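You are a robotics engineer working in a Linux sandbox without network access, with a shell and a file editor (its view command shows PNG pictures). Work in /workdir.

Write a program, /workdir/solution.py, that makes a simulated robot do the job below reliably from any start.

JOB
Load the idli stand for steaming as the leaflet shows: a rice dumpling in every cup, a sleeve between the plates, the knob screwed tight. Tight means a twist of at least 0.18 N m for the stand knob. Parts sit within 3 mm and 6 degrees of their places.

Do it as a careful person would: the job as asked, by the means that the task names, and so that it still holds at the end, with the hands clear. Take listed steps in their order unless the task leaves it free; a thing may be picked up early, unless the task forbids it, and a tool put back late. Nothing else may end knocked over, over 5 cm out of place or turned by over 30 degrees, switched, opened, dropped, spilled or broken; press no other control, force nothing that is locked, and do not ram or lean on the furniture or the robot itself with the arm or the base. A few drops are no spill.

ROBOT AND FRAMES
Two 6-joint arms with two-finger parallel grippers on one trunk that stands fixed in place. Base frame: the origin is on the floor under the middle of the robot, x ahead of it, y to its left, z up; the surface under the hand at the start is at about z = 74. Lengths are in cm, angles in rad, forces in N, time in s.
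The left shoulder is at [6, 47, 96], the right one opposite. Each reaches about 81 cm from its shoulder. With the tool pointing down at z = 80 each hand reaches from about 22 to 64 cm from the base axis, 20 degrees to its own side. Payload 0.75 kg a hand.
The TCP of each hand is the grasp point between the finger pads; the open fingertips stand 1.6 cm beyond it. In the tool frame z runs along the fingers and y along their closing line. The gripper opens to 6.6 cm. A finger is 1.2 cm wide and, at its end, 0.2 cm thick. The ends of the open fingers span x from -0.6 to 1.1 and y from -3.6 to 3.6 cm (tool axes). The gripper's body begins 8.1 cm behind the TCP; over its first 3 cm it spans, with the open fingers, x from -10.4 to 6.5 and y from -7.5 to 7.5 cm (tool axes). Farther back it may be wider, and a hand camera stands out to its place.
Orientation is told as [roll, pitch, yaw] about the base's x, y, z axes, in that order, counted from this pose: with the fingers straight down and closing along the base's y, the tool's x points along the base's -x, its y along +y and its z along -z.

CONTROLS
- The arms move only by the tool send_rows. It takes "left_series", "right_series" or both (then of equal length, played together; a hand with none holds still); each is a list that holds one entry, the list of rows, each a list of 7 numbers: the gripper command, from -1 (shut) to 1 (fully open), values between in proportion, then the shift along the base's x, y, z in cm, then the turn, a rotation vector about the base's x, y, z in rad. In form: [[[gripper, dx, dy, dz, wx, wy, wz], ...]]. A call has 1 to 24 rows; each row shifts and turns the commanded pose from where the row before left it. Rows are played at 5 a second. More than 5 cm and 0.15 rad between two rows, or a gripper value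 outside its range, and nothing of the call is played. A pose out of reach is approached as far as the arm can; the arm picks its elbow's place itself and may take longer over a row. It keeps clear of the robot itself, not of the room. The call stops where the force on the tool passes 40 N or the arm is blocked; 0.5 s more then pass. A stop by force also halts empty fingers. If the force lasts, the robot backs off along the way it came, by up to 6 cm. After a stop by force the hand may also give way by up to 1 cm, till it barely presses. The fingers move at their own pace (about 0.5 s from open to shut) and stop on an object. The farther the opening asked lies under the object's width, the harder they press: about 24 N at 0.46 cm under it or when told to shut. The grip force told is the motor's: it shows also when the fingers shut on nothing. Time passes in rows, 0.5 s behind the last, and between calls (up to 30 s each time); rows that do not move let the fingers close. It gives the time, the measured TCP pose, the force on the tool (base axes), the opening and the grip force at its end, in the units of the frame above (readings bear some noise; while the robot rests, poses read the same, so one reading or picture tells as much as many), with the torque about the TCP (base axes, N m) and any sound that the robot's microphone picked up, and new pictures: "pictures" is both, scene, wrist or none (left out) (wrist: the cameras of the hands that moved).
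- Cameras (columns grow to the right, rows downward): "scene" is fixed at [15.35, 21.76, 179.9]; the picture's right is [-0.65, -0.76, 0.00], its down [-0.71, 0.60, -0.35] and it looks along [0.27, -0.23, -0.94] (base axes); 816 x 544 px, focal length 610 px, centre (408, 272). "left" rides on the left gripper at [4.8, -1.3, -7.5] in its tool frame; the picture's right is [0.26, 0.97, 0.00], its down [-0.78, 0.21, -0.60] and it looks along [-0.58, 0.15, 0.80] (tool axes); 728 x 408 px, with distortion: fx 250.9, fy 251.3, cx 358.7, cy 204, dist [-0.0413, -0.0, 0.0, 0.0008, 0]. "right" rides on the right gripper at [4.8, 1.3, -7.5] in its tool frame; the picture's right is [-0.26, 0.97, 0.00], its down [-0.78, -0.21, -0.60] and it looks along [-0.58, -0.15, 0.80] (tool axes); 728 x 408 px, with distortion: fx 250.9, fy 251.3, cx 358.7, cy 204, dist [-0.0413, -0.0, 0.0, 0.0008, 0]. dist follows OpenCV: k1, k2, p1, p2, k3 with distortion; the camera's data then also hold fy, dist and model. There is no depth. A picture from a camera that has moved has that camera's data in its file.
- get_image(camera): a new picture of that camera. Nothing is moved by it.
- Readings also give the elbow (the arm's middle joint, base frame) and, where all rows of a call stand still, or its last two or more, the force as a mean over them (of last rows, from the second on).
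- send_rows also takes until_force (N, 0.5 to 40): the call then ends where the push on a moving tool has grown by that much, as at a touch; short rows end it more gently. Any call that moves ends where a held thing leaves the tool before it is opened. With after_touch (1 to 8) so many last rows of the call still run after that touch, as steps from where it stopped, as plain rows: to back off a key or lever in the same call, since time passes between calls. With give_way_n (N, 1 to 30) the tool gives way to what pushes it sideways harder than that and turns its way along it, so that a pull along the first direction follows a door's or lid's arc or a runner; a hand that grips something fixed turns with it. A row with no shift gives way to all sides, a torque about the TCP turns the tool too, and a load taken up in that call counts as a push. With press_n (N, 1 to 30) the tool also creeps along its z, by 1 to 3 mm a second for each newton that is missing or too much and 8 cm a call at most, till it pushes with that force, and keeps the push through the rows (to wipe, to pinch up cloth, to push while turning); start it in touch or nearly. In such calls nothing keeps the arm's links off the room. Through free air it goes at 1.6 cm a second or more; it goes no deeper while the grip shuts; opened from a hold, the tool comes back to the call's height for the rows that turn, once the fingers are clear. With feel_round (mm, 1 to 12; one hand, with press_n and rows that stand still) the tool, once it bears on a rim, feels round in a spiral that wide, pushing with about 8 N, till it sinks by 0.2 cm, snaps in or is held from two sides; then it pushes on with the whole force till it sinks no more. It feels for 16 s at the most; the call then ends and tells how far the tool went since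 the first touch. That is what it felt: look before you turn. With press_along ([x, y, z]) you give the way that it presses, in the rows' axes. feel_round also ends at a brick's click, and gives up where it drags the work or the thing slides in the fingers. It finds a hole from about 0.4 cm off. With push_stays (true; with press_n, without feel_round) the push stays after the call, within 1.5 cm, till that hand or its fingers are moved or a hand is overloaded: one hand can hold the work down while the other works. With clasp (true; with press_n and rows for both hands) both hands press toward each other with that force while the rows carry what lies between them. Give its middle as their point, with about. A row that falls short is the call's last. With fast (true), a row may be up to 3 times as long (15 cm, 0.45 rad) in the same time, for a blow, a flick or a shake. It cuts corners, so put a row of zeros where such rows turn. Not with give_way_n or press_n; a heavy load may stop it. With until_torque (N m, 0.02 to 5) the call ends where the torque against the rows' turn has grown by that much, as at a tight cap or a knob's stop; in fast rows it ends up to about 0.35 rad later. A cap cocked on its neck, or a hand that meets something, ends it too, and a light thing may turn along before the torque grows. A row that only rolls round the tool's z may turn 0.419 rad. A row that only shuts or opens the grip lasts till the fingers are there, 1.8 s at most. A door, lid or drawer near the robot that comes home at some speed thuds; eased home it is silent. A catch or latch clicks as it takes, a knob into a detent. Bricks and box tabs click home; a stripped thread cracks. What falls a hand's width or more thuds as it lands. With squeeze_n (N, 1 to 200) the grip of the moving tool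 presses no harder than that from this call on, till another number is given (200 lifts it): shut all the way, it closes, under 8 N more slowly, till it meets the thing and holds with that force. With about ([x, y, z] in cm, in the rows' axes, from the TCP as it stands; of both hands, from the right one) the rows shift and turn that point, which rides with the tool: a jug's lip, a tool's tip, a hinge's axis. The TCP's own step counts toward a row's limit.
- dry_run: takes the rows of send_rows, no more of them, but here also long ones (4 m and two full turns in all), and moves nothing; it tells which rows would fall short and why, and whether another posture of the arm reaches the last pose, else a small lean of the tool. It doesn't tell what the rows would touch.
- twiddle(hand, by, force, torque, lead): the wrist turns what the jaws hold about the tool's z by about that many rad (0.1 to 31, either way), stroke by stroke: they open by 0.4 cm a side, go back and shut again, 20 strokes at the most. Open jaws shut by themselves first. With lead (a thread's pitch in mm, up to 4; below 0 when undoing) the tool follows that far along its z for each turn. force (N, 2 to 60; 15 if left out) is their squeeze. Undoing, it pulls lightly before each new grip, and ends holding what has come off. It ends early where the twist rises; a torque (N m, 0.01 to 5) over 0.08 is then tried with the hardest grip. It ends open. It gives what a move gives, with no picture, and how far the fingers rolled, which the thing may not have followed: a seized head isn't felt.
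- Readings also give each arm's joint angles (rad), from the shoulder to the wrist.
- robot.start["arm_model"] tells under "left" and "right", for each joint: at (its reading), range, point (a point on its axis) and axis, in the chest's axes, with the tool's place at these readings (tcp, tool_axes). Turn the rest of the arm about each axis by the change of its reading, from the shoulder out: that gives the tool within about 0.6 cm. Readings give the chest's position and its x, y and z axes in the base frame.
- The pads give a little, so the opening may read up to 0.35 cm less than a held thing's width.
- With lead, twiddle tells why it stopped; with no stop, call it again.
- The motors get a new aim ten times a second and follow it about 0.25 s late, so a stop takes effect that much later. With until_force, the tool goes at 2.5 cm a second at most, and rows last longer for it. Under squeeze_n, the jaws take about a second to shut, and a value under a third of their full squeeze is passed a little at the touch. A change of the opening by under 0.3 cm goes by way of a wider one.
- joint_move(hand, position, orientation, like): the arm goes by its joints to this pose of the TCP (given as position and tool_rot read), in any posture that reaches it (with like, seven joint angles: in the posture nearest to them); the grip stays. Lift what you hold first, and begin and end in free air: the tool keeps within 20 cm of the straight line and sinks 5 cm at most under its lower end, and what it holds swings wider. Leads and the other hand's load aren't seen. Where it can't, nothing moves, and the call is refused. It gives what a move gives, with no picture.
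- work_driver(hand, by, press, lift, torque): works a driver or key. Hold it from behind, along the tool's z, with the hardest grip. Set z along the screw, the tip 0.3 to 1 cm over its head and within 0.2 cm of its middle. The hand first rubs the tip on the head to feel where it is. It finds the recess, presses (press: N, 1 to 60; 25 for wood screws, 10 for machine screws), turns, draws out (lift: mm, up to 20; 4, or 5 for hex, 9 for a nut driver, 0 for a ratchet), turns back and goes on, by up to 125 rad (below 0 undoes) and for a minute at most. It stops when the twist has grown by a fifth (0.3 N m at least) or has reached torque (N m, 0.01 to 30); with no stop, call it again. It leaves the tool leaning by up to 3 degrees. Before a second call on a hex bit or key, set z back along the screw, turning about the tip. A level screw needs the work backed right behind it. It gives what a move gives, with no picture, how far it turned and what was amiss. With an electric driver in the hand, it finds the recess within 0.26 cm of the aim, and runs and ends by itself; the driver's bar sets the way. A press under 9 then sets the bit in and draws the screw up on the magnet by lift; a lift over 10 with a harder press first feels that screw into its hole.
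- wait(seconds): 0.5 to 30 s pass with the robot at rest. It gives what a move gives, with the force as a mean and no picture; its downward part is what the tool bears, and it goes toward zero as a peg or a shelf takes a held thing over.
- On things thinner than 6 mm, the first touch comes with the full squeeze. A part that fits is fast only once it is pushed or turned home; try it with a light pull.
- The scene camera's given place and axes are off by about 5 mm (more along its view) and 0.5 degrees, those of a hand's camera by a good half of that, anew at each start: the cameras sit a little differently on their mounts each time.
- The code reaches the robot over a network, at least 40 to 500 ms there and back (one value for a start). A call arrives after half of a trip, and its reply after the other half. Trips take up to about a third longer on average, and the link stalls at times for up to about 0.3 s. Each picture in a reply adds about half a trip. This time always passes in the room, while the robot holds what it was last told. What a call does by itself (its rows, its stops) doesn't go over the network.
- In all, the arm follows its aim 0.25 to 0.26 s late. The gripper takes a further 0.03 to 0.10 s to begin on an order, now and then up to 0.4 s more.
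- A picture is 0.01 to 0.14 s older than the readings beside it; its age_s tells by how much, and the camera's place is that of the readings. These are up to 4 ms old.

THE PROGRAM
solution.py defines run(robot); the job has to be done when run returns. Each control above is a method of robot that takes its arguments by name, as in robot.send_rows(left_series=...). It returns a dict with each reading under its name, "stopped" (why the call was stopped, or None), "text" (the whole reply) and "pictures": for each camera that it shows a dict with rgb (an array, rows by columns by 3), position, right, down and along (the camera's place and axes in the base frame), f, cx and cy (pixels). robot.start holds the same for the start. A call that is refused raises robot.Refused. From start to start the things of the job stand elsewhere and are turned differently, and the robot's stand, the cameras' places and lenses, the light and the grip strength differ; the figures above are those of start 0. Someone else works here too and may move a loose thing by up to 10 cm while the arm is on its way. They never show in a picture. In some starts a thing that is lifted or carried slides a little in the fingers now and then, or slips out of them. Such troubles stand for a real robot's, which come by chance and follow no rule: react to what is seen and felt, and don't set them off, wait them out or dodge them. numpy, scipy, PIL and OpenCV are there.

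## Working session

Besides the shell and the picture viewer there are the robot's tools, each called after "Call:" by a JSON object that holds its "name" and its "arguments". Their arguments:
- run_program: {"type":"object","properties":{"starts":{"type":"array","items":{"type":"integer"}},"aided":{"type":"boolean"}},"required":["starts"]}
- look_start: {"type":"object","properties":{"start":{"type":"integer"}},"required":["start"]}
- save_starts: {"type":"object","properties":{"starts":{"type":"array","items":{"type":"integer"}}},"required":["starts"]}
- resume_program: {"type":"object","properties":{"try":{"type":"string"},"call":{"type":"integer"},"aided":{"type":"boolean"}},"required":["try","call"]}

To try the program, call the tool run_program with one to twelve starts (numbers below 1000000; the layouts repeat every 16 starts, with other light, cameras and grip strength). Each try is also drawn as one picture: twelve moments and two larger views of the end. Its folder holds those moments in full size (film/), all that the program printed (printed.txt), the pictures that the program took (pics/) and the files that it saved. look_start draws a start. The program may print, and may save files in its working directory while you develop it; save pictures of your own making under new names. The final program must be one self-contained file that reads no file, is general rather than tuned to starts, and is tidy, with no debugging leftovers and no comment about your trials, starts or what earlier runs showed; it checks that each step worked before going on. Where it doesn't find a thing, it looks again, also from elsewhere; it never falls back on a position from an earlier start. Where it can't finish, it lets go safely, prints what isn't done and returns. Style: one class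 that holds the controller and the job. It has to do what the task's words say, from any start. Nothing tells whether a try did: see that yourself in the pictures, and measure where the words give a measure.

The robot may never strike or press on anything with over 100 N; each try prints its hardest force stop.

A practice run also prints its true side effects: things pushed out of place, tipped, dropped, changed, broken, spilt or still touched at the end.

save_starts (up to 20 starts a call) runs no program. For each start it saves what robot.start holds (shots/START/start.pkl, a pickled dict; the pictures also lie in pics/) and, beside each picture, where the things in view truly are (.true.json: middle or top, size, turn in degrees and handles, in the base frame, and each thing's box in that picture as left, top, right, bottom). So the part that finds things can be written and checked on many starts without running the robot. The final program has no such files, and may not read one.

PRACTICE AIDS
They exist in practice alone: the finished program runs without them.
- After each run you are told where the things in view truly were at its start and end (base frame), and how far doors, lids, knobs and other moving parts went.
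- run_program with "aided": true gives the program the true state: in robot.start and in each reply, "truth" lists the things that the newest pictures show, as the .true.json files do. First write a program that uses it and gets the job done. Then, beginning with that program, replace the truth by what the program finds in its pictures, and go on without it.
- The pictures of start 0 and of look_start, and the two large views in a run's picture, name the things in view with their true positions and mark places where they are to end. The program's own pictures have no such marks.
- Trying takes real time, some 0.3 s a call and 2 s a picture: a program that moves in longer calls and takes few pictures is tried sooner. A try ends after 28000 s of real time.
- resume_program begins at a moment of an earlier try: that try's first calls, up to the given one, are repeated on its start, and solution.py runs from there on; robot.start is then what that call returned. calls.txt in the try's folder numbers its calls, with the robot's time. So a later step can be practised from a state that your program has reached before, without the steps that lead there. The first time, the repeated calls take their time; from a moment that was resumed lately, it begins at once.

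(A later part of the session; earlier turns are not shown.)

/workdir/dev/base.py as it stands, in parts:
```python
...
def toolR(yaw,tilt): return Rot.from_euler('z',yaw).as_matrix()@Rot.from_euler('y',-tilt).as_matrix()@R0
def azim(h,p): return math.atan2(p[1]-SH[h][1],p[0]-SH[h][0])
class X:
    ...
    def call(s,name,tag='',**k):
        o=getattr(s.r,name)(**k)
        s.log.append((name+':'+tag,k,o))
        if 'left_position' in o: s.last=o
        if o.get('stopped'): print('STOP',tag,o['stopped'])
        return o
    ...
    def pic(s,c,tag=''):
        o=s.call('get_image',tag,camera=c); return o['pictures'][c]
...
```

```bash
cd /workdir && python3 -c "
import pickle
L=pickle.load(open('runs/002_start0/log.pkl','rb'))
import re
for i,(n,k,o) in enumerate(L[:45]):
    extra=[l for l in o['text'].split('\n') if not re.match(r'(time|left_|right_|chest|left joints|right joints)',l)]
    if 'send' in n or extra: print(i,n,o.get('stopped'),extra, o.get('left_joint angles') if k and 'left_series' in k else o.get('right_joint angles'))
print(L[1][2].keys())
print(L[5][2]['truth'])
"; head -30 runs/002_start0/calls.txt | cut -c1-200
python3 -c "
import cv2,numpy as np
n=['006_left','009_left','012_left','014_left','018_left','020_left']
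I=[cv2.imread(f'runs/002_start0/pics/{a}.png') for a in n]
cv2.imwrite('dev/a.png',np.vstack([np.hstack(I[i:i+2]) for i in (0,2,4)]))
n=['025_right','027_right','029_right','032_right','038_right','044_right']
I=[cv2.imread(f'runs/002_start0/pics/{a}.png') for a in n]
cv2.imwrite('dev/b.png',np.vstack([np.hstack(I[i:i+2]) for i in (0,2,4)]))
"
```

```text
1 send_rows:zero None [] [0.969, 0.593, 0.0, 0.935, 0.0, 1.627, 0.967]
2 send_rows:zero None [] [0.969, 0.593, 0.0, 0.935, 0.0, 1.627, 0.967]
3 send_rows:zero None [] [0.969, 0.593, 0.0, 0.935, 0.0, 1.627, 0.967]
4 send_rows:leaf None [] [0.766, 0.834, 0.0, 0.606, -0.415, 1.267, 0.796]
5 get_image: None ['taken'] None
6 send_rows:mid None [] [0.55, 0.358, 0.0, 1.384, 0.007, 1.077, 0.023]
7 send_rows:plate None [] [0.463, 0.466, 0.0, 1.412, 0.023, 1.246, -0.016]
8 get_image: None ['taken'] None
9 send_rows:plate None [] [0.461, 0.574, 0.0, 1.511, 0.024, 1.049, -0.023]
10 get_image: None ['taken'] None
11 send_rows:plate None [] [0.459, 0.403, 0.0, 2.054, 0.246, 0.112, -0.257]
12 get_image: None ['taken'] None
13 send_rows:mid None [] [0.654, 0.08, 0.0, 2.274, 0.78, 0.044, -0.796]
14 send_rows:plateside None [] [1.093, 0.696, 0.0, 1.691, 2.176, -1.047, -0.915]
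15 get_image: None ['taken'] None
16 send_rows:stand None [] [0.74, 0.391, 0.0, 2.004, 1.185, 0.019, -1.187]
17 get_image: None ['taken'] None
18 send_rows:stand None ["left hand out of reach, approached as far as the arm can: row 1 (row 1: the arm can't take that pose from this posture; short by 1.8 cm and 0.0 rad)"] [0.738, 0.391, 0.0, 1.995, 1.182, 0.023, -1.189]
19 get_image: None ['taken'] None
20 send_rows:sleeve None [] [0.508, 0.78, 0.0, 1.033, 0.023, 0.738, -0.017]
21 get_image: None ['taken'] None
22 send_rows:sleeve None [] [0.506, 0.963, 0.0, 0.993, 0.017, 0.674, -0.019]
23 get_image: None ['taken'] None
24 send_rows:knob None [] [0.314, 0.798, 0.0, 1.354, 0.031, 0.504, -0.037]
25 get_image: None ['taken'] None
26 send_rows:dump None [] [0.452, 0.447, 0.0, 1.756, 0.012, 0.956, -0.012]
27 get_image: None ['taken'] None
28 send_rows:show None ["left hand out of reach, approached as far as the arm can: row 1 (row 1: the arm can't take that pose from this posture; short by 1.6 cm and 0.105 rad)"] [0.737, 0.386, 0.0, 1.99, 1.187, 0.024, -1.192]
29 send_rows:show None [] [0.916, 0.461, 0.0, 2.037, 1.087, -0.257, -0.826]
30 send_rows:obs None [] [0.78, -0.127, 0.0, 2.311, 1.065, 0.257, -1.223]
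31 send_rows:obs None [] [0.77, 0.155, 0.0, 1.948, 1.208, 0.679, -1.651]
32 get_image: None ['taken'] None
33 get_image: None ['taken'] None
34 send_rows:show None [] [0.916, 0.463, 0.0, 2.039, 1.096, -0.257, -0.833]
35 get_image: None ['taken'] None
36 send_rows:show None [] [0.543, 0.752, 0.0, 1.459, -2.264, -1.176, 1.093]
37 get_image: None ['taken'] None
38 send_rows:small None [] [0.543, 0.756, 0.0, 1.452, -2.267, -1.182, 1.089]
39 send_rows:small None [] [0.543, 0.756, 0.0, 1.45, -2.267, -1.182, 1.089]
40 send_rows:small None [] [0.541, 0.757, 0.0, 1.445, -2.269, -1.183, 1.089]
41 send_rows:small None [] [0.541, 0.761, 0.0, 1.44, -2.271, -1.187, 1.089]
42 send_rows:small None [] [0.541, 0.764, 0.0, 1.435, -2.271, -1.189, 1.091]
43 send_rows:small None [] [0.539, 0.768, 0.0, 1.429, -2.272, -1.19, 1.093]
44 send_rows:small None [] [0.538, 0.768, 0.0, 1.428, -2.272, -1.19, 1.093]
dict_keys(['stopped', 'text', 'time', 'left_position', 'left_tool_rot', 'left_ft_force', 'left_mean force', 'left_torque', 'left_grip_width', 'left_finger_force', 'left_joint angles', 'left_elbow', 'right_position', 'right_tool_rot', 'right_ft_force', 'right_mean force', 'right_torque', 'right_grip_width', 'right_finger_force', 'right_joint angles', 'right_elbow', "left joints allow a turn about the tool's z of", 'chest position', 'chest axes', 'truth', 'pictures'])
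[{'name': 'idli stand', 'centre': [52.9, 3.6, 82.2], 'size': [12.4, 12.4, 16.4], 'yaw': 20.0, 'tilt': 0, 'foot_top_z': [74.0, 90.3]}, {'name': 'idli plate', 'centre': [48.5, 42.5, 76.5], 'size': [14.3, 14.3, 3.2], 'yaw': 90.0, 'tilt': 0, 'foot_top_z': [74.9, 78.1]}, {'name': 'rice dumpling', 'centre': [42.7, -15.4, 76.6], 'size': [3.7, 3.7, 3.3], 'yaw': 96.0, 'tilt': 0, 'foot_top_z': [74.9, 78.2]}, {'name': 'rice dumpling', 'centre': [43.6, -21.7, 76.6], 'size': [3.7, 3.7, 3.3], 'yaw': 146.0, 'tilt': 0, 'foot_top_z': [74.9, 78.2]}, {'name': 'rice dumpling', 'centre': [44.0, -28.1, 76.6], 'size': [3.7, 3.7, 3.3], 'yaw': -164.0, 'tilt': 0, 'foot_top_z': [74.9, 78.2]}, {'name': 'rice dumpling', 'centre': [44.9, -34.5, 76.6], 'size': [3.7, 3.7, 3.3], 'yaw': -114.0, 'tilt': 0, 'foot_top_z': [74.9, 78.2]}, {'name': 'spacer sleeve', 'centre': [63.8, -14.6, 75.8], 'size': [2.2, 2.2, 1.8], 'yaw': 96.0, 'tilt': 0, 'foot_top_z': [74.9, 76.7]}, {'name': 'idli plate', 'centre': [48.5, 25.5, 76.5], 'size': [14.3, 14.3, 3.2], 'yaw': 107.0, 'tilt': 0, 'foot_top_z': [74.9, 78.1]}, {'name': 'rice dumpling', 'centre': [49.1, -15.0, 76.6], 'size': [3.7, 3.7, 3.3], 'yaw': 116.0, 'tilt': 0, 'foot_top_z': [74.9, 78.2]}, {'name': 'rice dumpling', 'centre': [50.1, -21.4, 76.6], 'size': [3.7, 3.7, 3.3], 'yaw': 166.0, 'tilt': 0, 'foot_top_z': [74.9, 78.2]}, {'name': 'rice dumpling', 'centre': [50.5, -27.8, 76.6], 'size': [3.7, 3.7, 3.3], 'yaw': -144.0, 'tilt': 0, 'foot_top_z': [74.9, 78.2]}, {'name': 'rice dumpling', 'centre': [51.4, -34.1, 76.6], 'size': [3.7, 3.7, 3.3], 'yaw': -94.0, 'tilt': 0, 'foot_top_z': [74.9, 78.2]}, {'name': 'spacer sleeve', 'centre': [64.0, -20.4, 75.8], 'size': [2.2, 2.2, 1.8], 'yaw': 64.0, 'tilt': 0, 'foot_top_z': [74.9, 76.7]}, {'name': 'idli plate', 'centre': [62.7,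 34.0, 76.5], 'size': [14.3, 14.3, 3.2], 'yaw': 124.0, 'tilt': 0, 'foot_top_z': [74.9, 78.1]}, {'name': 'rice dumpling', 'centre': [55.6, -14.7, 76.6], 'size': [3.7, 3.7, 3.3], 'yaw': 136.0, 'tilt': 0, 'foot_top_z': [74.9, 78.2]}, {'name': 'rice dumpling', 'centre': [56.6, -21.0, 76.6], 'size': [3.7, 3.7, 3.3], 'yaw': -174.0, 'tilt': 0, 'foot_top_z': [74.9, 78.2]}]
1 0.9 s send_rows
2 1.9 s send_rows
3 2.8 s send_rows
4 5.0 s send_rows
5 5.2 s get_image
6 7.0 s send_rows
7 8.5 s send_rows
8 8.7 s get_image
9 10.1 s send_rows
10 10.2 s get_image
11 12.3 s send_rows
12 12.5 s get_image
13 14.4 s send_rows
14 17.1 s send_rows
15 17.3 s get_image
16 20.6 s send_rows
17 20.8 s get_image
18 21.8 s send_rows
19 22.0 s get_image
20 25.4 s send_rows
21 25.6 s get_image
22 27.3 s send_rows
23 27.5 s get_image
24 29.3 s send_rows
25 29.5 s get_image
26 31.7 s send_rows
27 31.8 s get_image
28 32.8 s send_rows
29 34.4 s send_rows
30 37.1 s send_rows
```

View /workdir/dev/a.png

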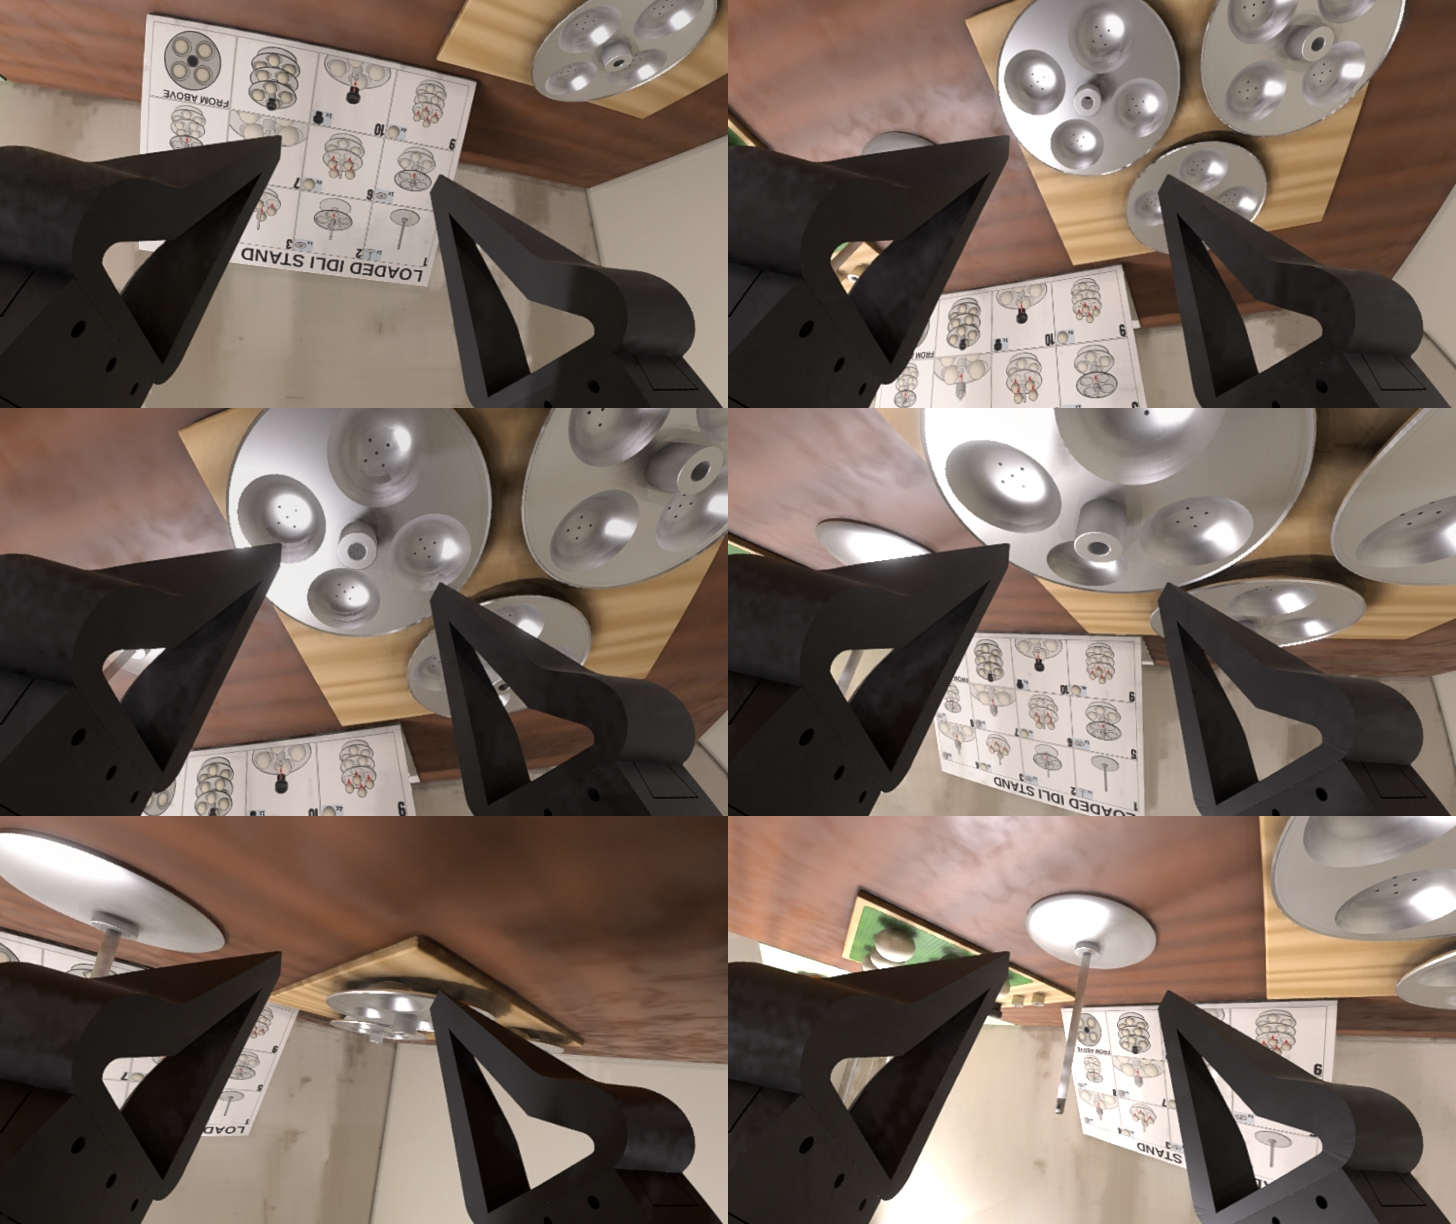

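View /workdir/dev/b.png

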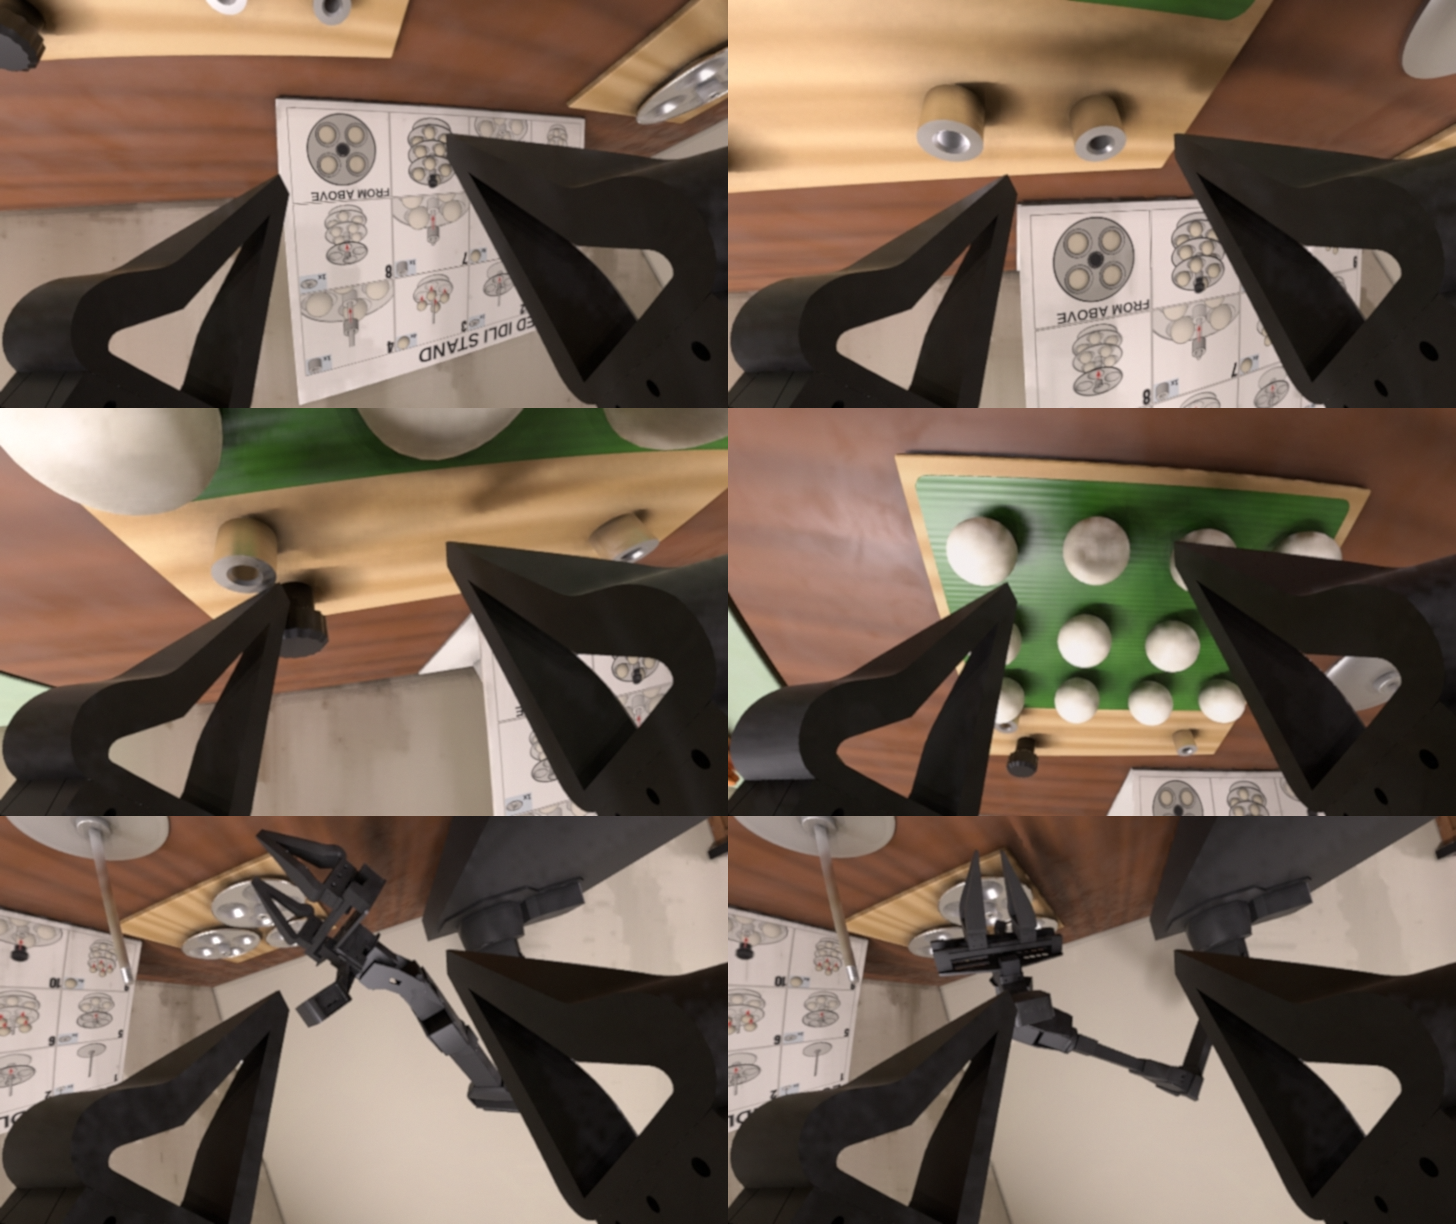

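```bash
cd /workdir && cat > dev/kin.py <<'EOF'
import numpy as np, math
from scipy.spatial.transform import Rotation as Rot
R0=np.diag([-1.,1,-1])
def rv(v): return Rot.from_rotvec(v).as_matrix()
def rpy2R(r): return Rot.from_euler('xyz',r).as_matrix()@R0
J=[0,1,3,4,5,6]
class Arm:
    def __init__(s,start,h):
        m=start['arm_model'][h]; c=np.array(start['chest position'])
        s.q0=np.array(m['at'])[J]; s.pt=np.array(m['point'])[J]+[0,0,96.]; a=np.array(m['axis'])[J]; s.ax=a/np.linalg.norm(a,axis=1)[:,None]
        s.tcp=np.array(m['tcp'])+[0,0,96.]; s.R=Rot.from_matrix(np.array(m['tool_axes']).T).as_matrix()
    def fk(s,q,jac=False):
        R=np.eye(3); t=np.zeros(3); A=[];P=[]
        for a,p,d in zip(s.ax,s.pt,q-s.q0):
            A.append(R@a); P.append(R@p+t)
            Rj=rv(a*d); t=R@(p-Rj@p)+t; R=R@Rj
        p=R@s.tcp+t
        if jac:
            A=np.array(A);P=np.array(P)
            return p,R@s.R,np.vstack([np.cross(A,p-P).T,A.T])
        return p,R@s.R
    def ik(s,p,R,q):
        q=np.array(q,float)
        W=np.array([1,1,1,20,20,20.])
        for i in range(60):
            p1,R1,Jc=s.fk(q,True)
            e=np.r_[p-p1,Rot.from_matrix(R@R1.T).as_rotvec()]*W
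            if np.linalg.norm(e)<1e-4: break
            Jc=Jc*W[:,None]
            d=np.linalg.solve(Jc.T@Jc+0.05*np.eye(6),Jc.T@e)
            q+=d*min(1,0.3/np.abs(d).max())
        return q
def project(pic,P):
    P=np.asarray(P,float)-pic['position']
    z=P@pic['along']; x=P@pic['right']/z; y=P@pic['down']/z
    if 'dist' in pic:
        k=pic['dist']; r2=x*x+y*y; f=1+k[0]*r2+k[1]*r2*r2+k[4]*r2**3
        x,y=x*f+2*k[2]*x*y+k[3]*(r2+2*x*x),y*f+k[2]*(r2+2*y*y)+2*k[3]*x*y
    return np.stack([pic['f']*x+pic['cx'],pic.get('fy',pic['f'])*y+pic['cy']],-1)
EOF
cat > dev/an1.py <<'EOF'
import pickle,sys,cv2
sys.path.insert(0,'dev')
from kin import *
np.set_printoptions(precision=2,suppress=True,linewidth=200)
L=pickle.load(open('runs/002_start0/log.pkl','rb'))
st=L[0][2]; A={h:Arm(st,h) for h in ('left','right')}
cmd={h:(np.array(st[h+'_position']),rpy2R(st[h+'_tool_rot'])) for h in A}
prev={h:np.array(st[h+'_joint angles'])[J] for h in A}
for i,(n,k,o) in enumerate(L[1:32],1):
    if 'send' not in n: continue
    h='left' if 'left_series' in k else 'right'
    if h=='left' and i>17: continue
    p,R=cmd[h]
    for r in k[h+'_series'][0]: p=p+r[1:4]; R=rv(r[4:])@R
    cmd[h]=(p,R)
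    q=np.array(o[h+'_joint angles'])[J]
    pf,Rf=A[h].fk(q); qc=A[h].ik(p,R,q)
    print(i,h,'fkerr',pf-o[h+'_position'],'qc-q mrad',(qc-q)*1000,'dq',q-prev[h]); prev[h]=q
ims=[]
for i in (8,10,12,17,23,27):
    o=L[i][2]; c=list(o['pictures'])[0]; pic=o['pictures'][c]; im=pic['rgb'][:,:,::-1].copy()
    for t in o['truth']:
        a=np.linspace(0,6.283,60); ce=np.array(t['centre']); r=t['size'][0]/2
        zs={'idli plate':[(r,76.2),(1.1,78.1)],'idli stand':[(r,74.2),(.4,90.3)],'rice dumpling':[(r,76.6)],'spacer sleeve':[(r,76.7)]}[t['name']]
        for r,z in zs:
            P=np.c_[ce[0]+r*np.cos(a),ce[1]+r*np.sin(a),a*0+z]
            if ((P-pic['position'])@pic['along']).min()>3:
                for u in project(pic,P): cv2.circle(im,(int(u[0]),int(u[1])),1,(0,0,255),-1)
    ims.append(im)
cv2.imwrite('dev/a.png',np.vstack([np.hstack(ims[i:i+2]) for i in (0,2,4)]))
EOF
python3 dev/an1.py
```

```text
1 left fkerr [-0.01 -0.03  0.01] qc-q mrad [-0.42 -0.42  1.22 -0.33 -0.07  0.7 ] dq [0. 0. 0. 0. 0. 0.]
2 left fkerr [-0.01 -0.03  0.01] qc-q mrad [-0.42 -0.42  1.22 -0.33 -0.07  0.7 ] dq [0. 0. 0. 0. 0. 0.]
3 left fkerr [-0.02 -0.03  0.01] qc-q mrad [-0.42 -0.42  1.22 -0.33 -0.07  0.7 ] dq [0. 0. 0. 0. 0. 0.]
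4 left fkerr [-0.01  0.03 -0.01] qc-q mrad [ -0.09  21.33 -30.62 -13.55   4.77   4.5 ] dq [-0.2   0.24 -0.33 -0.41 -0.36 -0.17]
6 left fkerr [-0.04 -0.02 -0.03] qc-q mrad [  4.44 -34.47  22.95 -19.02 -14.13  11.04] dq [-0.22 -0.48  0.78  0.42 -0.19 -0.77]
7 left fkerr [ 0.02 -0.08  0.02] qc-q mrad [  5.32  19.8    4.61 -22.96  -6.17  15.16] dq [-0.09  0.11  0.03  0.02  0.17 -0.04]
9 left fkerr [ 0.01 -0.01 -0.  ] qc-q mrad [  7.32  27.42  -3.15 -23.96 -16.03  22.16] dq [-0.    0.11  0.1   0.   -0.2  -0.01]
11 left fkerr [ 0.05  0.03 -0.01] qc-q mrad [   9.32  -10.09    0.6  -246.38  -28.13  256.6 ] dq [-0.   -0.17  0.54  0.22 -0.94 -0.23]
13 left fkerr [0.05 0.02 0.05] qc-q mrad [  17.65   -4.59   12.07 -570.28  -48.6   585.87] dq [ 0.2  -0.32  0.22  0.53 -0.07 -0.54]
14 left fkerr [0.04 0.05 0.03] qc-q mrad [ -0.31  34.3  -40.27  21.65 -11.09   3.01] dq [ 0.44  0.62 -0.58  1.4  -1.09 -0.12]
16 left fkerr [-0.02  0.   -0.02] qc-q mrad [    4.31   -11.57   -12.52 -1181.53   -33.07  1182.75] dq [-0.35 -0.3   0.31 -0.99  1.07 -0.27]
20 right fkerr [0.04 0.02 0.01] qc-q mrad [  2.92  11.32 -35.79 -23.12   5.08  16.33] dq [-0.16  0.85 -0.56  0.03 -0.89 -0.68]
22 right fkerr [ 0.04 -0.05  0.06] qc-q mrad [  4.92  14.17 -40.42 -17.12  15.14  18.33] dq [-0.    0.18 -0.04 -0.01 -0.06 -0.  ]
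24 right fkerr [ 0.02 -0.05 -0.01] qc-q mrad [  3.61 -34.9  -12.7  -31.15  10.48  36.36] dq [-0.19 -0.16  0.36  0.01 -0.17 -0.02]
26 right fkerr [ 0.01 -0.05  0.02] qc-q mrad [  9.55 -25.4   -5.83 -12.1   14.71  11.31] dq [ 0.14 -0.35  0.4  -0.02  0.45  0.02]
30 right fkerr [-0.04  0.01 -0.07] qc-q mrad [ 16.08 -25.51   3.05 -61.95 -29.35  67.46] dq [ 0.33 -0.57  0.55  1.05 -0.7  -1.21]
31 right fkerr [ 0.02 -0.01  0.02] qc-q mrad [ 12.36   4.43 -15.85 -13.85 -14.41  10.43] dq [-0.01  0.28 -0.36  0.14  0.42 -0.43]
```

View /workdir/dev/a.png

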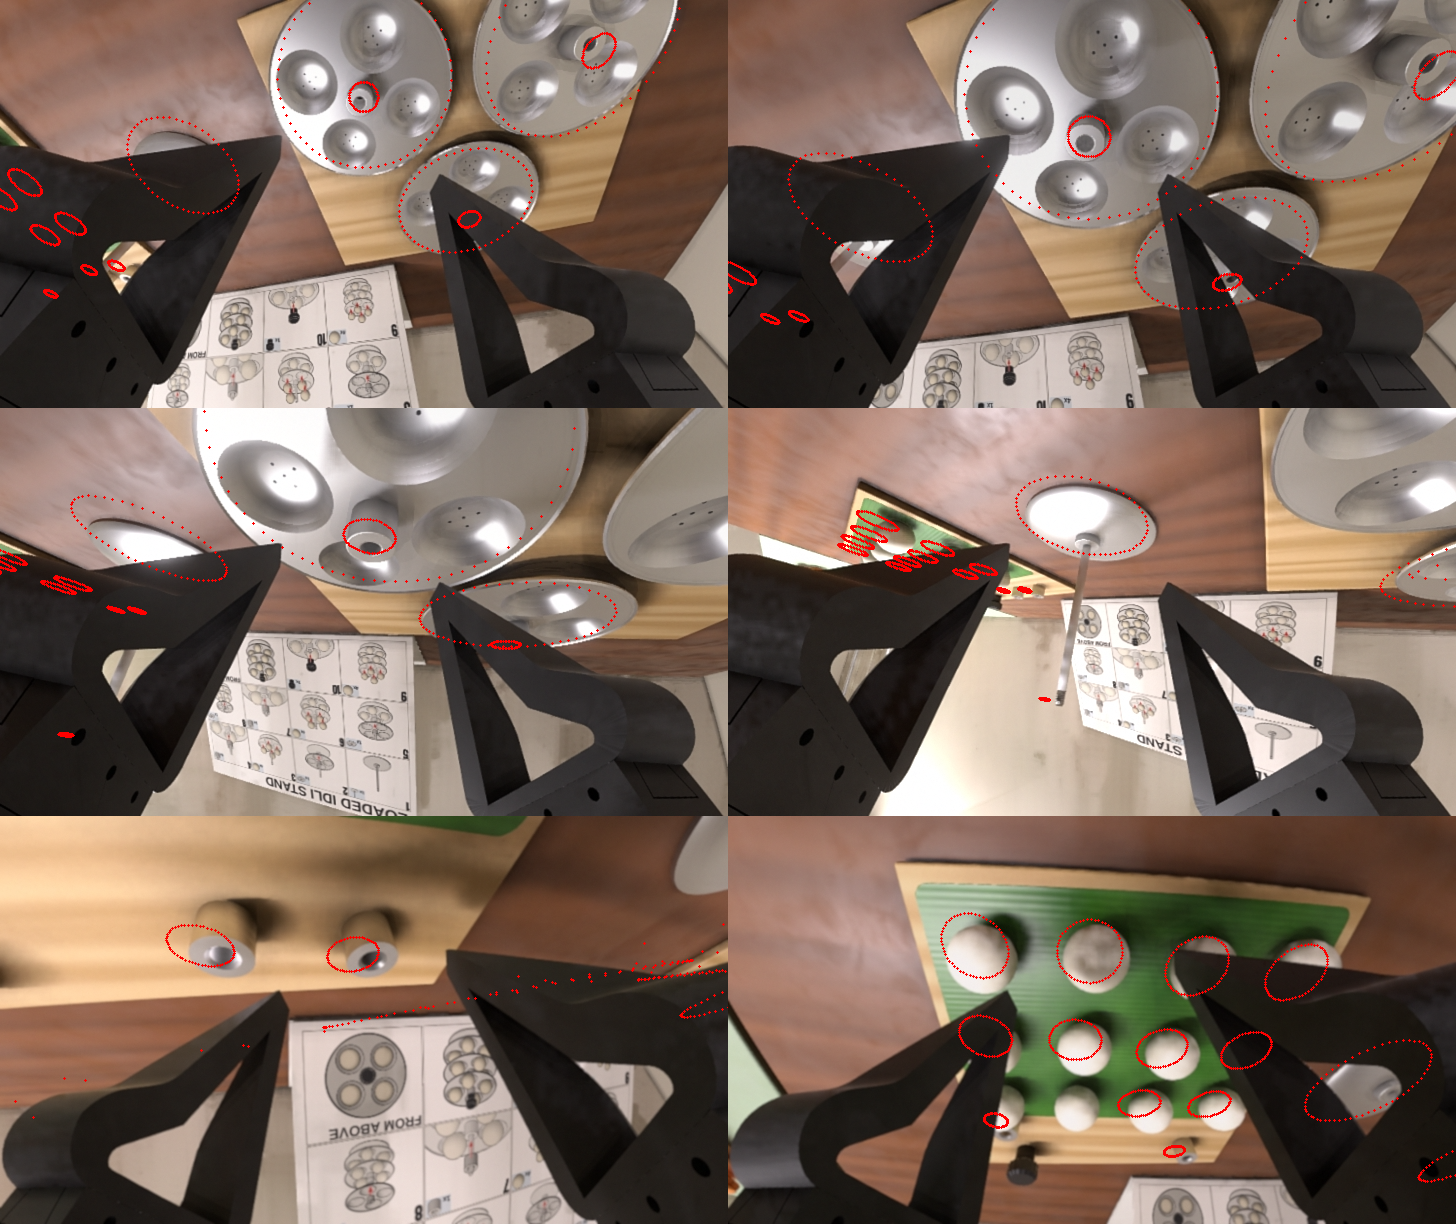

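```bash
cd /workdir && cat > dev/e2.py <<'EOF'
def run(robot):
    x=X(robot); D=math.radians
    A={h:Arm(robot.start,h) for h in ('left','right')}
    Q={h:A[h].q0.copy() for h in A}
    rec=[]
    def goq(qs,tag,step=.1,hold=0):
        n=max(1,int(np.ceil(max(np.abs(qs[h]-Q[h]).max() for h in qs)/step)))
        ser={}
        for h in qs:
            rows=[];p0,Ra=A[h].fk(Q[h])
            for i in range(1,n+1):
                p,R=A[h].fk(Q[h]+(qs[h]-Q[h])*i/n)
                rows.append([1.,*map(float,p-p0),*map(float,Rot.from_matrix(R@Ra.T).as_rotvec())]); p0,Ra=p,R
            ser[h]=rows+[[1.,0,0,0,0,0,0]]*hold; Q[h]=qs[h].copy()
        for i in range(0,n+hold,24):
            o=x.call('send_rows',tag,**{h+'_series':[ser[h][i:i+24]] for h in ser})
            if 'reach' in o['text']: print(o['text'])
        rec.append((tag,{h:Q[h].copy() for h in Q},o))
    try:
        t0=time.time()
        base={}
        for h,p,yw in (('left',[36,22,95],D(-80)),('right',[36,-22,95],D(80))):
            base[h]=A[h].ik(np.array(p,float),toolR(yw,D(20)),Q[h]); print(base[h])
        goq(base,'base',.04)
        for d in [1]*14+[-1]*20+[1]*20:
            goq({h:Q[h]+d*.005 for h in A},'step')
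        for i in range(3): goq(Q,'still',hold=9)
        rng=np.random.default_rng(1)
        for i in range(50):
            qs={}
            for h,s in (('left',1),('right',-1)):
                while True:
                    p=np.array([rng.uniform(28,58),s*rng.uniform(14,34),rng.uniform(94,100) if i%2 else rng.uniform(93,96)])
                    q=A[h].ik(p,toolR(azim(h,p)+rng.uniform(-1,1),D(rng.uniform(0,35))),base[h])
                    if q[4]>.35 and q[2]>.4 and abs(q[3])<1.5: break
                qs[h]=q
            goq(qs,'rand',.04)
            if i%5==0: goq(Q,'still',hold=4)
        print('real',time.time()-t0)
    finally: pickle.dump(rec,open('rec.pkl','wb'))
EOF
cat dev/base.py dev/kin.py dev/e2.py > solution.py
```

```text
(no output)
```

Call:
{"name": "run_program", "arguments": {"starts": [0,17]}}

```text
start 0: the program ran to its end; ended at 521 s after 168 calls; force stops 0; side effects: none; picture: runs/003_start0/film.png
truly, at the start (base frame, cm): idli stand middle [52.9, 3.6, 82.2], turned 20.0 degrees; idli plate middle [48.5, 42.5, 76.5], turned 90.0 degrees; rice dumpling middle [42.7, -15.4, 76.6], turned 96.0 degrees; rice dumpling middle [43.6, -21.7, 76.6], turned 146.0 degrees; rice dumpling middle [44.0, -28.1, 76.6], turned -164.0 degrees; rice dumpling middle [44.9, -34.5, 76.6], turned -114.0 degrees; spacer sleeve middle [63.8, -14.6, 75.8], turned 96.0 degrees; idli plate middle [48.5, 25.5, 76.5], turned 107.0 degrees; rice dumpling middle [49.1, -15.0, 76.6], turned 116.0 degrees; rice dumpling middle [50.1, -21.4, 76.6], turned 166.0 degrees; rice dumpling middle [50.5, -27.8, 76.6], turned -144.0 degrees; rice dumpling middle [51.4, -34.1, 76.6], turned -94.0 degrees; spacer sleeve middle [64.0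, -20.4, 75.8], turned 64.0 degrees; idli plate middle [62.7, 34.0, 76.5], turned 124.0 degrees; rice dumpling middle [55.6, -14.7, 76.6], turned 136.0 degrees; rice dumpling middle [56.6, -21.0, 76.6], turned -174.0 degrees
truly, at the end (base frame, cm): idli stand middle [52.9, 3.6, 82.2], turned 20.0 degrees; idli plate middle [48.5, 42.5, 76.5], turned 90.0 degrees; rice dumpling middle [42.7, -15.4, 76.6], turned 96.0 degrees; rice dumpling middle [43.6, -21.7, 76.6], turned 146.0 degrees; rice dumpling middle [44.0, -28.1, 76.6], turned -164.0 degrees; rice dumpling middle [44.9, -34.5, 76.6], turned -114.0 degrees; spacer sleeve middle [63.8, -14.6, 75.8], turned 96.0 degrees; idli plate middle [48.5, 25.5, 76.5], turned 107.0 degrees; rice dumpling middle [49.1, -15.0, 76.6], turned 116.0 degrees; rice dumpling middle [50.1, -21.4, 76.6], turned 166.0 degrees; rice dumpling middle [50.5, -27.8, 76.6], turned -144.0 degrees; rice dumpling middle [51.4, -34.1, 76.6], turned -94.0 degrees; spacer sleeve middle [64.0, -20.4, 75.8], turned 64.0 degrees; idli plate middle [62.7, 34.0, 76.5], turned 124.0 degrees; rice dumpling middle [55.6, -14.7, 76.6], turned 136.0 degrees; rice dumpling middle [56.6, -21.0, 76.6], turned -174.0 degrees
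[ 0.565  0.024  1.961  0.317  0.941 -0.992]
[ 0.565  0.024  1.961  0.317  0.941 -0.992]
real 429.552526473999

start 17: the program ran to its end; ended at 506 s after 167 calls; force stops 0; side effects: none; picture: runs/003_start17/film.png
truly, at the start (base frame, cm): idli stand middle [54.2, 16.6, 82.2], turned -86.0 degrees; idli plate middle [48.5, 52.5, 76.5], turned 90.0 degrees; rice dumpling middle [44.0, -0.4, 76.6], turned 88.0 degrees; rice dumpling middle [44.0, -6.8, 76.6], turned 138.0 degrees; rice dumpling middle [43.4, -13.2, 76.6], turned -172.0 degrees; rice dumpling middle [43.5, -19.6, 76.6], turned -122.0 degrees; spacer sleeve middle [63.1, -3.8, 75.8], turned -91.0 degrees; idli plate middle [48.5, 35.5, 76.5], turned 107.0 degrees; rice dumpling middle [50.4, -1.0, 76.6], turned 108.0 degrees; rice dumpling middle [50.5, -7.4, 76.6], turned 158.0 degrees; rice dumpling middle [49.9, -13.8, 76.6], turned -152.0 degrees; rice dumpling middle [51.3, -21.8, 76.6], turned 31.0 degrees; spacer sleeve middle [64.7, -9.7, 75.8], turned 88.0 degrees; idli plate middle [62.7, 44.0, 76.5], turned 124.0 degrees; rice dumpling middle [56.9, -1.6, 76.6], turned 128.0 degrees; rice dumpling middle [57.0, -8.0, 76.6], turned 178.0 degrees
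truly, at the end (base frame, cm): idli stand middle [54.2, 16.6, 82.2], turned -86.0 degrees; idli plate middle [48.5, 52.5, 76.5], turned 90.0 degrees; rice dumpling middle [44.0, -0.4, 76.6], turned 88.0 degrees; rice dumpling middle [44.0, -6.8, 76.6], turned 138.0 degrees; rice dumpling middle [43.4, -13.2, 76.6], turned -172.0 degrees; rice dumpling middle [43.5, -19.6, 76.6], turned -122.0 degrees; spacer sleeve middle [63.1, -3.8, 75.8], turned -91.0 degrees; idli plate middle [48.5, 35.5, 76.5], turned 107.0 degrees; rice dumpling middle [50.4, -1.0, 76.6], turned 108.0 degrees; rice dumpling middle [50.5, -7.4, 76.6], turned 158.0 degrees; rice dumpling middle [49.9, -13.8, 76.6], turned -152.0 degrees; rice dumpling middle [51.3, -21.8, 76.6], turned 31.0 degrees; spacer sleeve middle [64.7, -9.7, 75.8], turned 88.0 degrees; idli plate middle [62.7, 44.0, 76.5], turned 124.0 degrees; rice dumpling middle [56.9, -1.6, 76.6], turned 128.0 degrees; rice dumpling middle [57.0, -8.0, 76.6], turned 178.0 degrees
[ 0.566  0.023  1.962  0.317  0.941 -0.992]
[ 0.566  0.023  1.962  0.317  0.941 -0.992]
real 422.76606011390686
```

```bash
cd /workdir; ls runs
```

```text
002_start0
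003_start0
003_start17
```

```bash
cd /workdir && cat > dev/plot.py <<'EOF'
import numpy as np, cv2
def panel(series,w=380,h=250,title='',line=True):
    im=np.full((h,w,3),255,np.uint8)
    X=np.concatenate([np.asarray(s[0],float) for s in series]);Y=np.concatenate([np.asarray(s[1],float) for s in series])
    x0,x1,y0,y1=X.min(),X.max(),Y.min(),Y.max()
    f=lambda x,y:(int(10+(x-x0)/(x1-x0+1e-9)*(w-20)),int(h-10-(y-y0)/(y1-y0+1e-9)*(h-35)))
    cv2.line(im,f(x0,0),f(x1,0),(200,200,200)); cv2.line(im,f(0,y0),f(0,y1),(200,200,200))
    C=[(0,0,220),(220,0,0),(0,150,0),(0,160,220),(150,0,150),(0,0,0)]
    for s,c in zip(series,C):
        P=[f(a,b) for a,b in zip(*s)]
        for i,p in enumerate(P):
            cv2.circle(im,p,2,c,-1)
            if line and i: cv2.line(im,P[i-1],p,c)
    cv2.putText(im,f'{title} x[{x0:.3g},{x1:.3g}] y[{y0:.3g},{y1:.3g}]',(3,14),0,.45,(0,0,0),1)
    cv2.rectangle(im,(0,0),(w-1,h-1),(0,0,0))
    return im
def grid(ims,n):
    ims=list(ims)
    while len(ims)%n: ims.append(np.zeros_like(ims[0]))
    return np.vstack([np.hstack(ims[i:i+n]) for i in range(0,len(ims),n)])
EOF
cat > dev/an2.py <<'EOF'
import pickle,sys,cv2
sys.path.insert(0,'dev')
from kin import *; from plot import *
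np.set_printoptions(precision=1,suppress=True,linewidth=200)
Ds=[]
for r in ('003_start0','003_start17'):
    rec=pickle.load(open(f'runs/{r}/rec.pkl','rb'))
    for h in ('left','right'):
        Ds.append((np.array([t for t,_,_ in rec]),np.array([q[h] for _,q,_ in rec]),np.array([np.array(o[h+'_joint angles'])[J] for _,_,o in rec])))
ims=[]
for j in range(6):
    ims.append(panel([((qc[:58,j]-qc[0,j])*1000,(q[:58,j]-qc[0,j])*1000) for t,qc,q in Ds],title=f'j{j} q vs qc'))
for j in range(6):
    S=[]
    for t,qc,q in Ds:
        i=np.where(t=='rand')[0]; S.append((np.tanh((qc[i,j]-qc[i-1,j])*4),(qc[i,j]-q[i,j])*1000))
    ims.append(panel(S,title=f'j{j} e vs dq',line=False))
cv2.imwrite('dev/a.png',grid(ims,3))
t,qc,q=Ds[0]
for i in np.where(t=='still')[0]: print((q[i]-q[i-1])*1000,(qc[i]-q[i])*1000)
EOF
python3 dev/an2.py
```

```text
[0. 2. 1. 0. 0. 0.] [ 14.3  14.6  19.2 -10.8 -39.9  15.2]
[0. 0. 0. 0. 1. 2.] [ 14.3  14.6  19.2 -10.8 -40.9  13.2]
[0. 1. 2. 3. 0. 1.] [ 14.3  13.6  17.2 -13.8 -40.9  12.2]
[ 0.  0. -2.  0.  0.  0.] [-3.2 26.9 -9.1 -3.4 -4.7 10.1]
[ 2. -1.  4.  0.  1.  1.] [ 2.3 -1.2 15.5 -8.3 -9.9 16.6]
[0. 0. 2. 0. 0. 0.] [-1.  17.   2.1  1.  -1.4  3.5]
[ 0. -2.  2.  0.  0.  0.] [  5.1 -41.1  30.9 -12.8 -45.8   2.3]
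[-2.  0. -2.  0.  0.  0.] [  2.2  18.3 -10.  -13.9  -2.6  18.5]
[-2.  1. -3.  1.  3. -3.] [  7.8   0.6  15.8 -25.1 -37.2  19.3]
[ 0. -2.  0. -3.  0.  4.] [ -0.9 -17.    1.7 -10.4   2.   12.8]
[ 0.  1. -4. -2.  4.  5.] [  9.6   9.4  -1.1 -23.9  -3.6  17. ]
[ 0.  0.  0.  0. -2.  0.] [ 17.1  11.6   2.7 -34.3 -21.7  36.2]
[ 0.  2. -4.  0.  1.  0.] [  3.2  18.1 -21.6  -4.   15.   12. ]
```

View /workdir/dev/a.png

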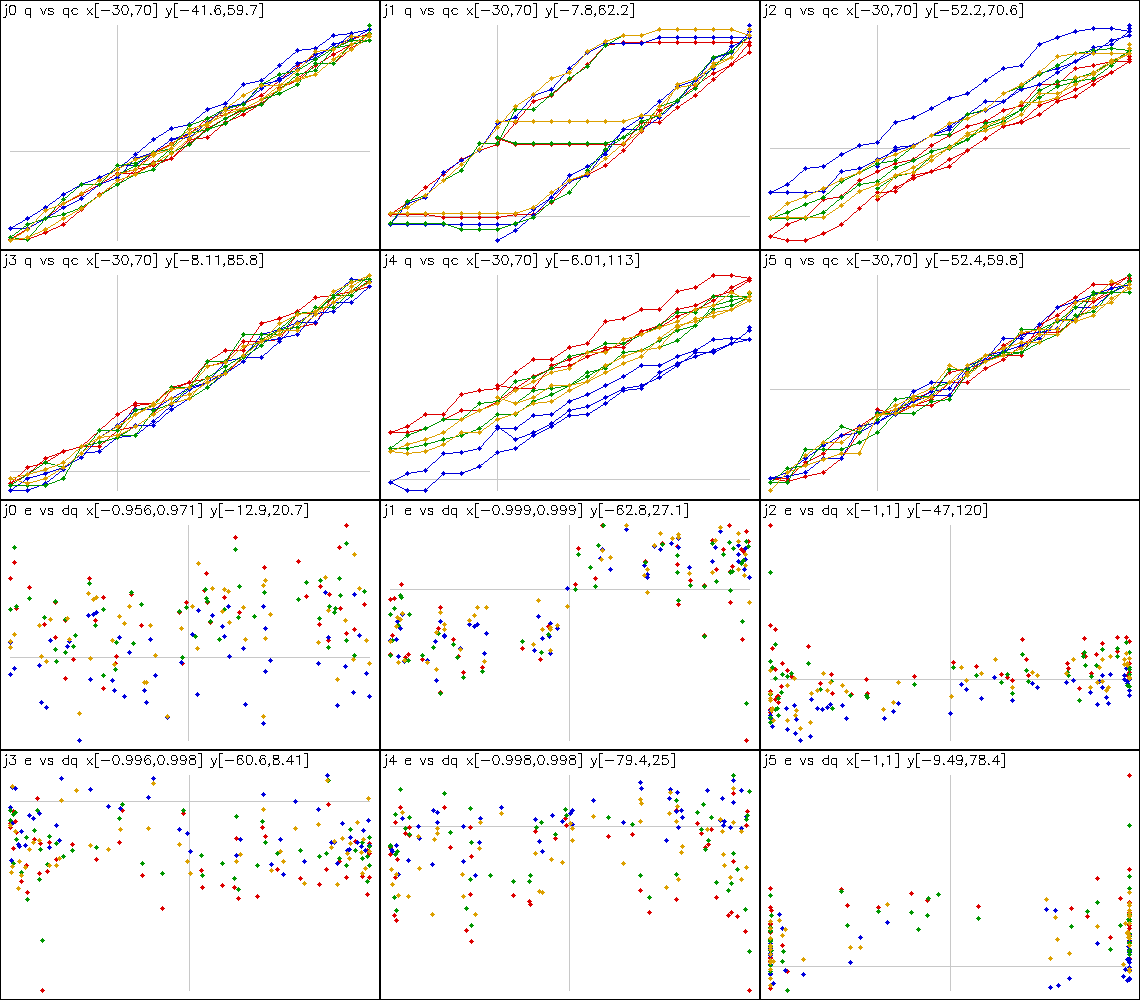

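```bash
cd /workdir && cat > dev/an3.py <<'EOF'
import pickle,sys,cv2
sys.path.insert(0,'dev')
from kin import *; from plot import *
np.set_printoptions(precision=2,suppress=True,linewidth=200)
Ds=[]
for r,s in (('003_start0',0),('003_start17',1)):
    rec=pickle.load(open(f'runs/{r}/rec.pkl','rb')); st=pickle.load(open(f'shots/{s}/start.pkl','rb'))
    for h in ('left','right'):
        A=Arm(st,h)
        q=np.array([np.array(o[h+'_joint angles'])[J] for _,_,o in rec])
        q2=np.array([A.ik(np.array(o[h+'_position']),rpy2R(o[h+'_tool_rot']),qq) for (_,_,o),qq in zip(rec,q)])
        Ds.append((np.array([t for t,_,_ in rec]),np.array([q[h] for _,q,_ in rec]),q,q2,A))
        print(h,A.q0,((q2-q)*1000).std(0),((q2-q)*1000).mean(0))
ims=[]
for j in range(6):
    S=[]
    for t,qc,q,q2,A in Ds:
        i=np.where(t=='rand')[0]; e=(qc[i,j]-q[i,j])*1000-np.sign(qc[i,j]-qc[i-1,j])*[2,20,7,0,0,0][j]
        S.append((qc[i,j],np.clip(e,-60,60)))
    ims.append(panel(S,title=f'j{j} e vs q',line=False))
for j in range(6):
    ims.append(panel([((qc[:58,j]-qc[0,j])*1000,(qc[:58,j]-q[:58,j])*1000) for t,qc,q,q2,A in Ds[:2]],title=f'j{j} e vs qc'))
cv2.imwrite('dev/a.png',grid(ims,3))
t,qc,q,q2,A=Ds[0]
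for i in range(10,24): print(q[i]*1000,(q2[i]-q[i])*1000)
EOF
python3 dev/an3.py
```

```text
left [0.97 0.59 0.94 0.   1.63 0.97] [0.79 0.72 1.16 1.07 1.05 1.37] [-0.06  0.1  -0.35  0.12  0.32 -0.04]
right [ 0.66 -0.07  1.59 -0.    1.63  0.66] [0.71 0.77 1.06 0.99 1.05 1.17] [ 0.09  0.03 -0.1  -0.07 -0.12  0.11]
left [0.75 0.29 1.46 0.   1.4  0.74] [0.69 0.82 0.93 1.04 0.99 1.23] [-0.17 -0.2   0.09  0.11  0.01  0.17]
right [0.91 0.33 1.22 0.   1.61 0.91] [0.76 0.75 1.12 0.98 1.21 1.35] [-0.11 -0.21  0.18 -0.01  0.15 -0.21]
[ 600.   59. 1990.  380. 1031. -953.] [ 0.31  0.15 -1.08  0.23  0.8   0.86]
[ 607.   63. 1995.  382. 1035. -946.] [ 0.88 -0.38 -0.95  0.35  1.38  0.69]
[ 607.   68. 2000.  394. 1040. -946.] [ 0.03  0.65 -0.78  2.27  2.05 -1.78]
[ 614.   73. 2005.  396. 1047. -939.] [ 1.21 -0.2   0.42 -0.32  0.03  0.43]
[ 621.   80. 2011.  400. 1052. -932.] [ 0.68  0.64 -1.29 -1.22  0.48 -0.53]
[ 618.   80. 2011.  401. 1054. -937.] [ 1.37  0.72 -0.49 -0.07  0.85  0.94]
[ 614.   80. 2009.  394. 1054. -937.] [ 0.62  0.91 -0.    1.15  1.46 -1.65]
[ 611.   80. 2007.  393. 1047. -944.] [-0.    1.29 -0.37 -2.15 -0.06  0.78]
[ 606.   80. 1998.  387. 1045. -949.] [-0.68  0.37  0.66  0.86 -0.93 -0.67]
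[ 599.   80. 1998.  384. 1035. -960.] [-1.13  1.04 -0.87  1.05  0.77 -0.94]
[ 592.   80. 1986.  382. 1035. -963.] [ 1.31 -0.81  1.55 -0.66 -1.96  0.84]
[ 588.   80. 1983.  370. 1030. -969.] [ 0.84  0.17 -0.96  0.6  -0.71  1.05]
[ 583.   79. 1977.  370. 1028. -977.] [-0.84  0.49  0.85  1.86 -0.43 -1.38]
[ 581.   73. 1974.  365. 1016. -981.] [-0.03  0.31 -0.89 -0.52  0.41 -1.35]
```

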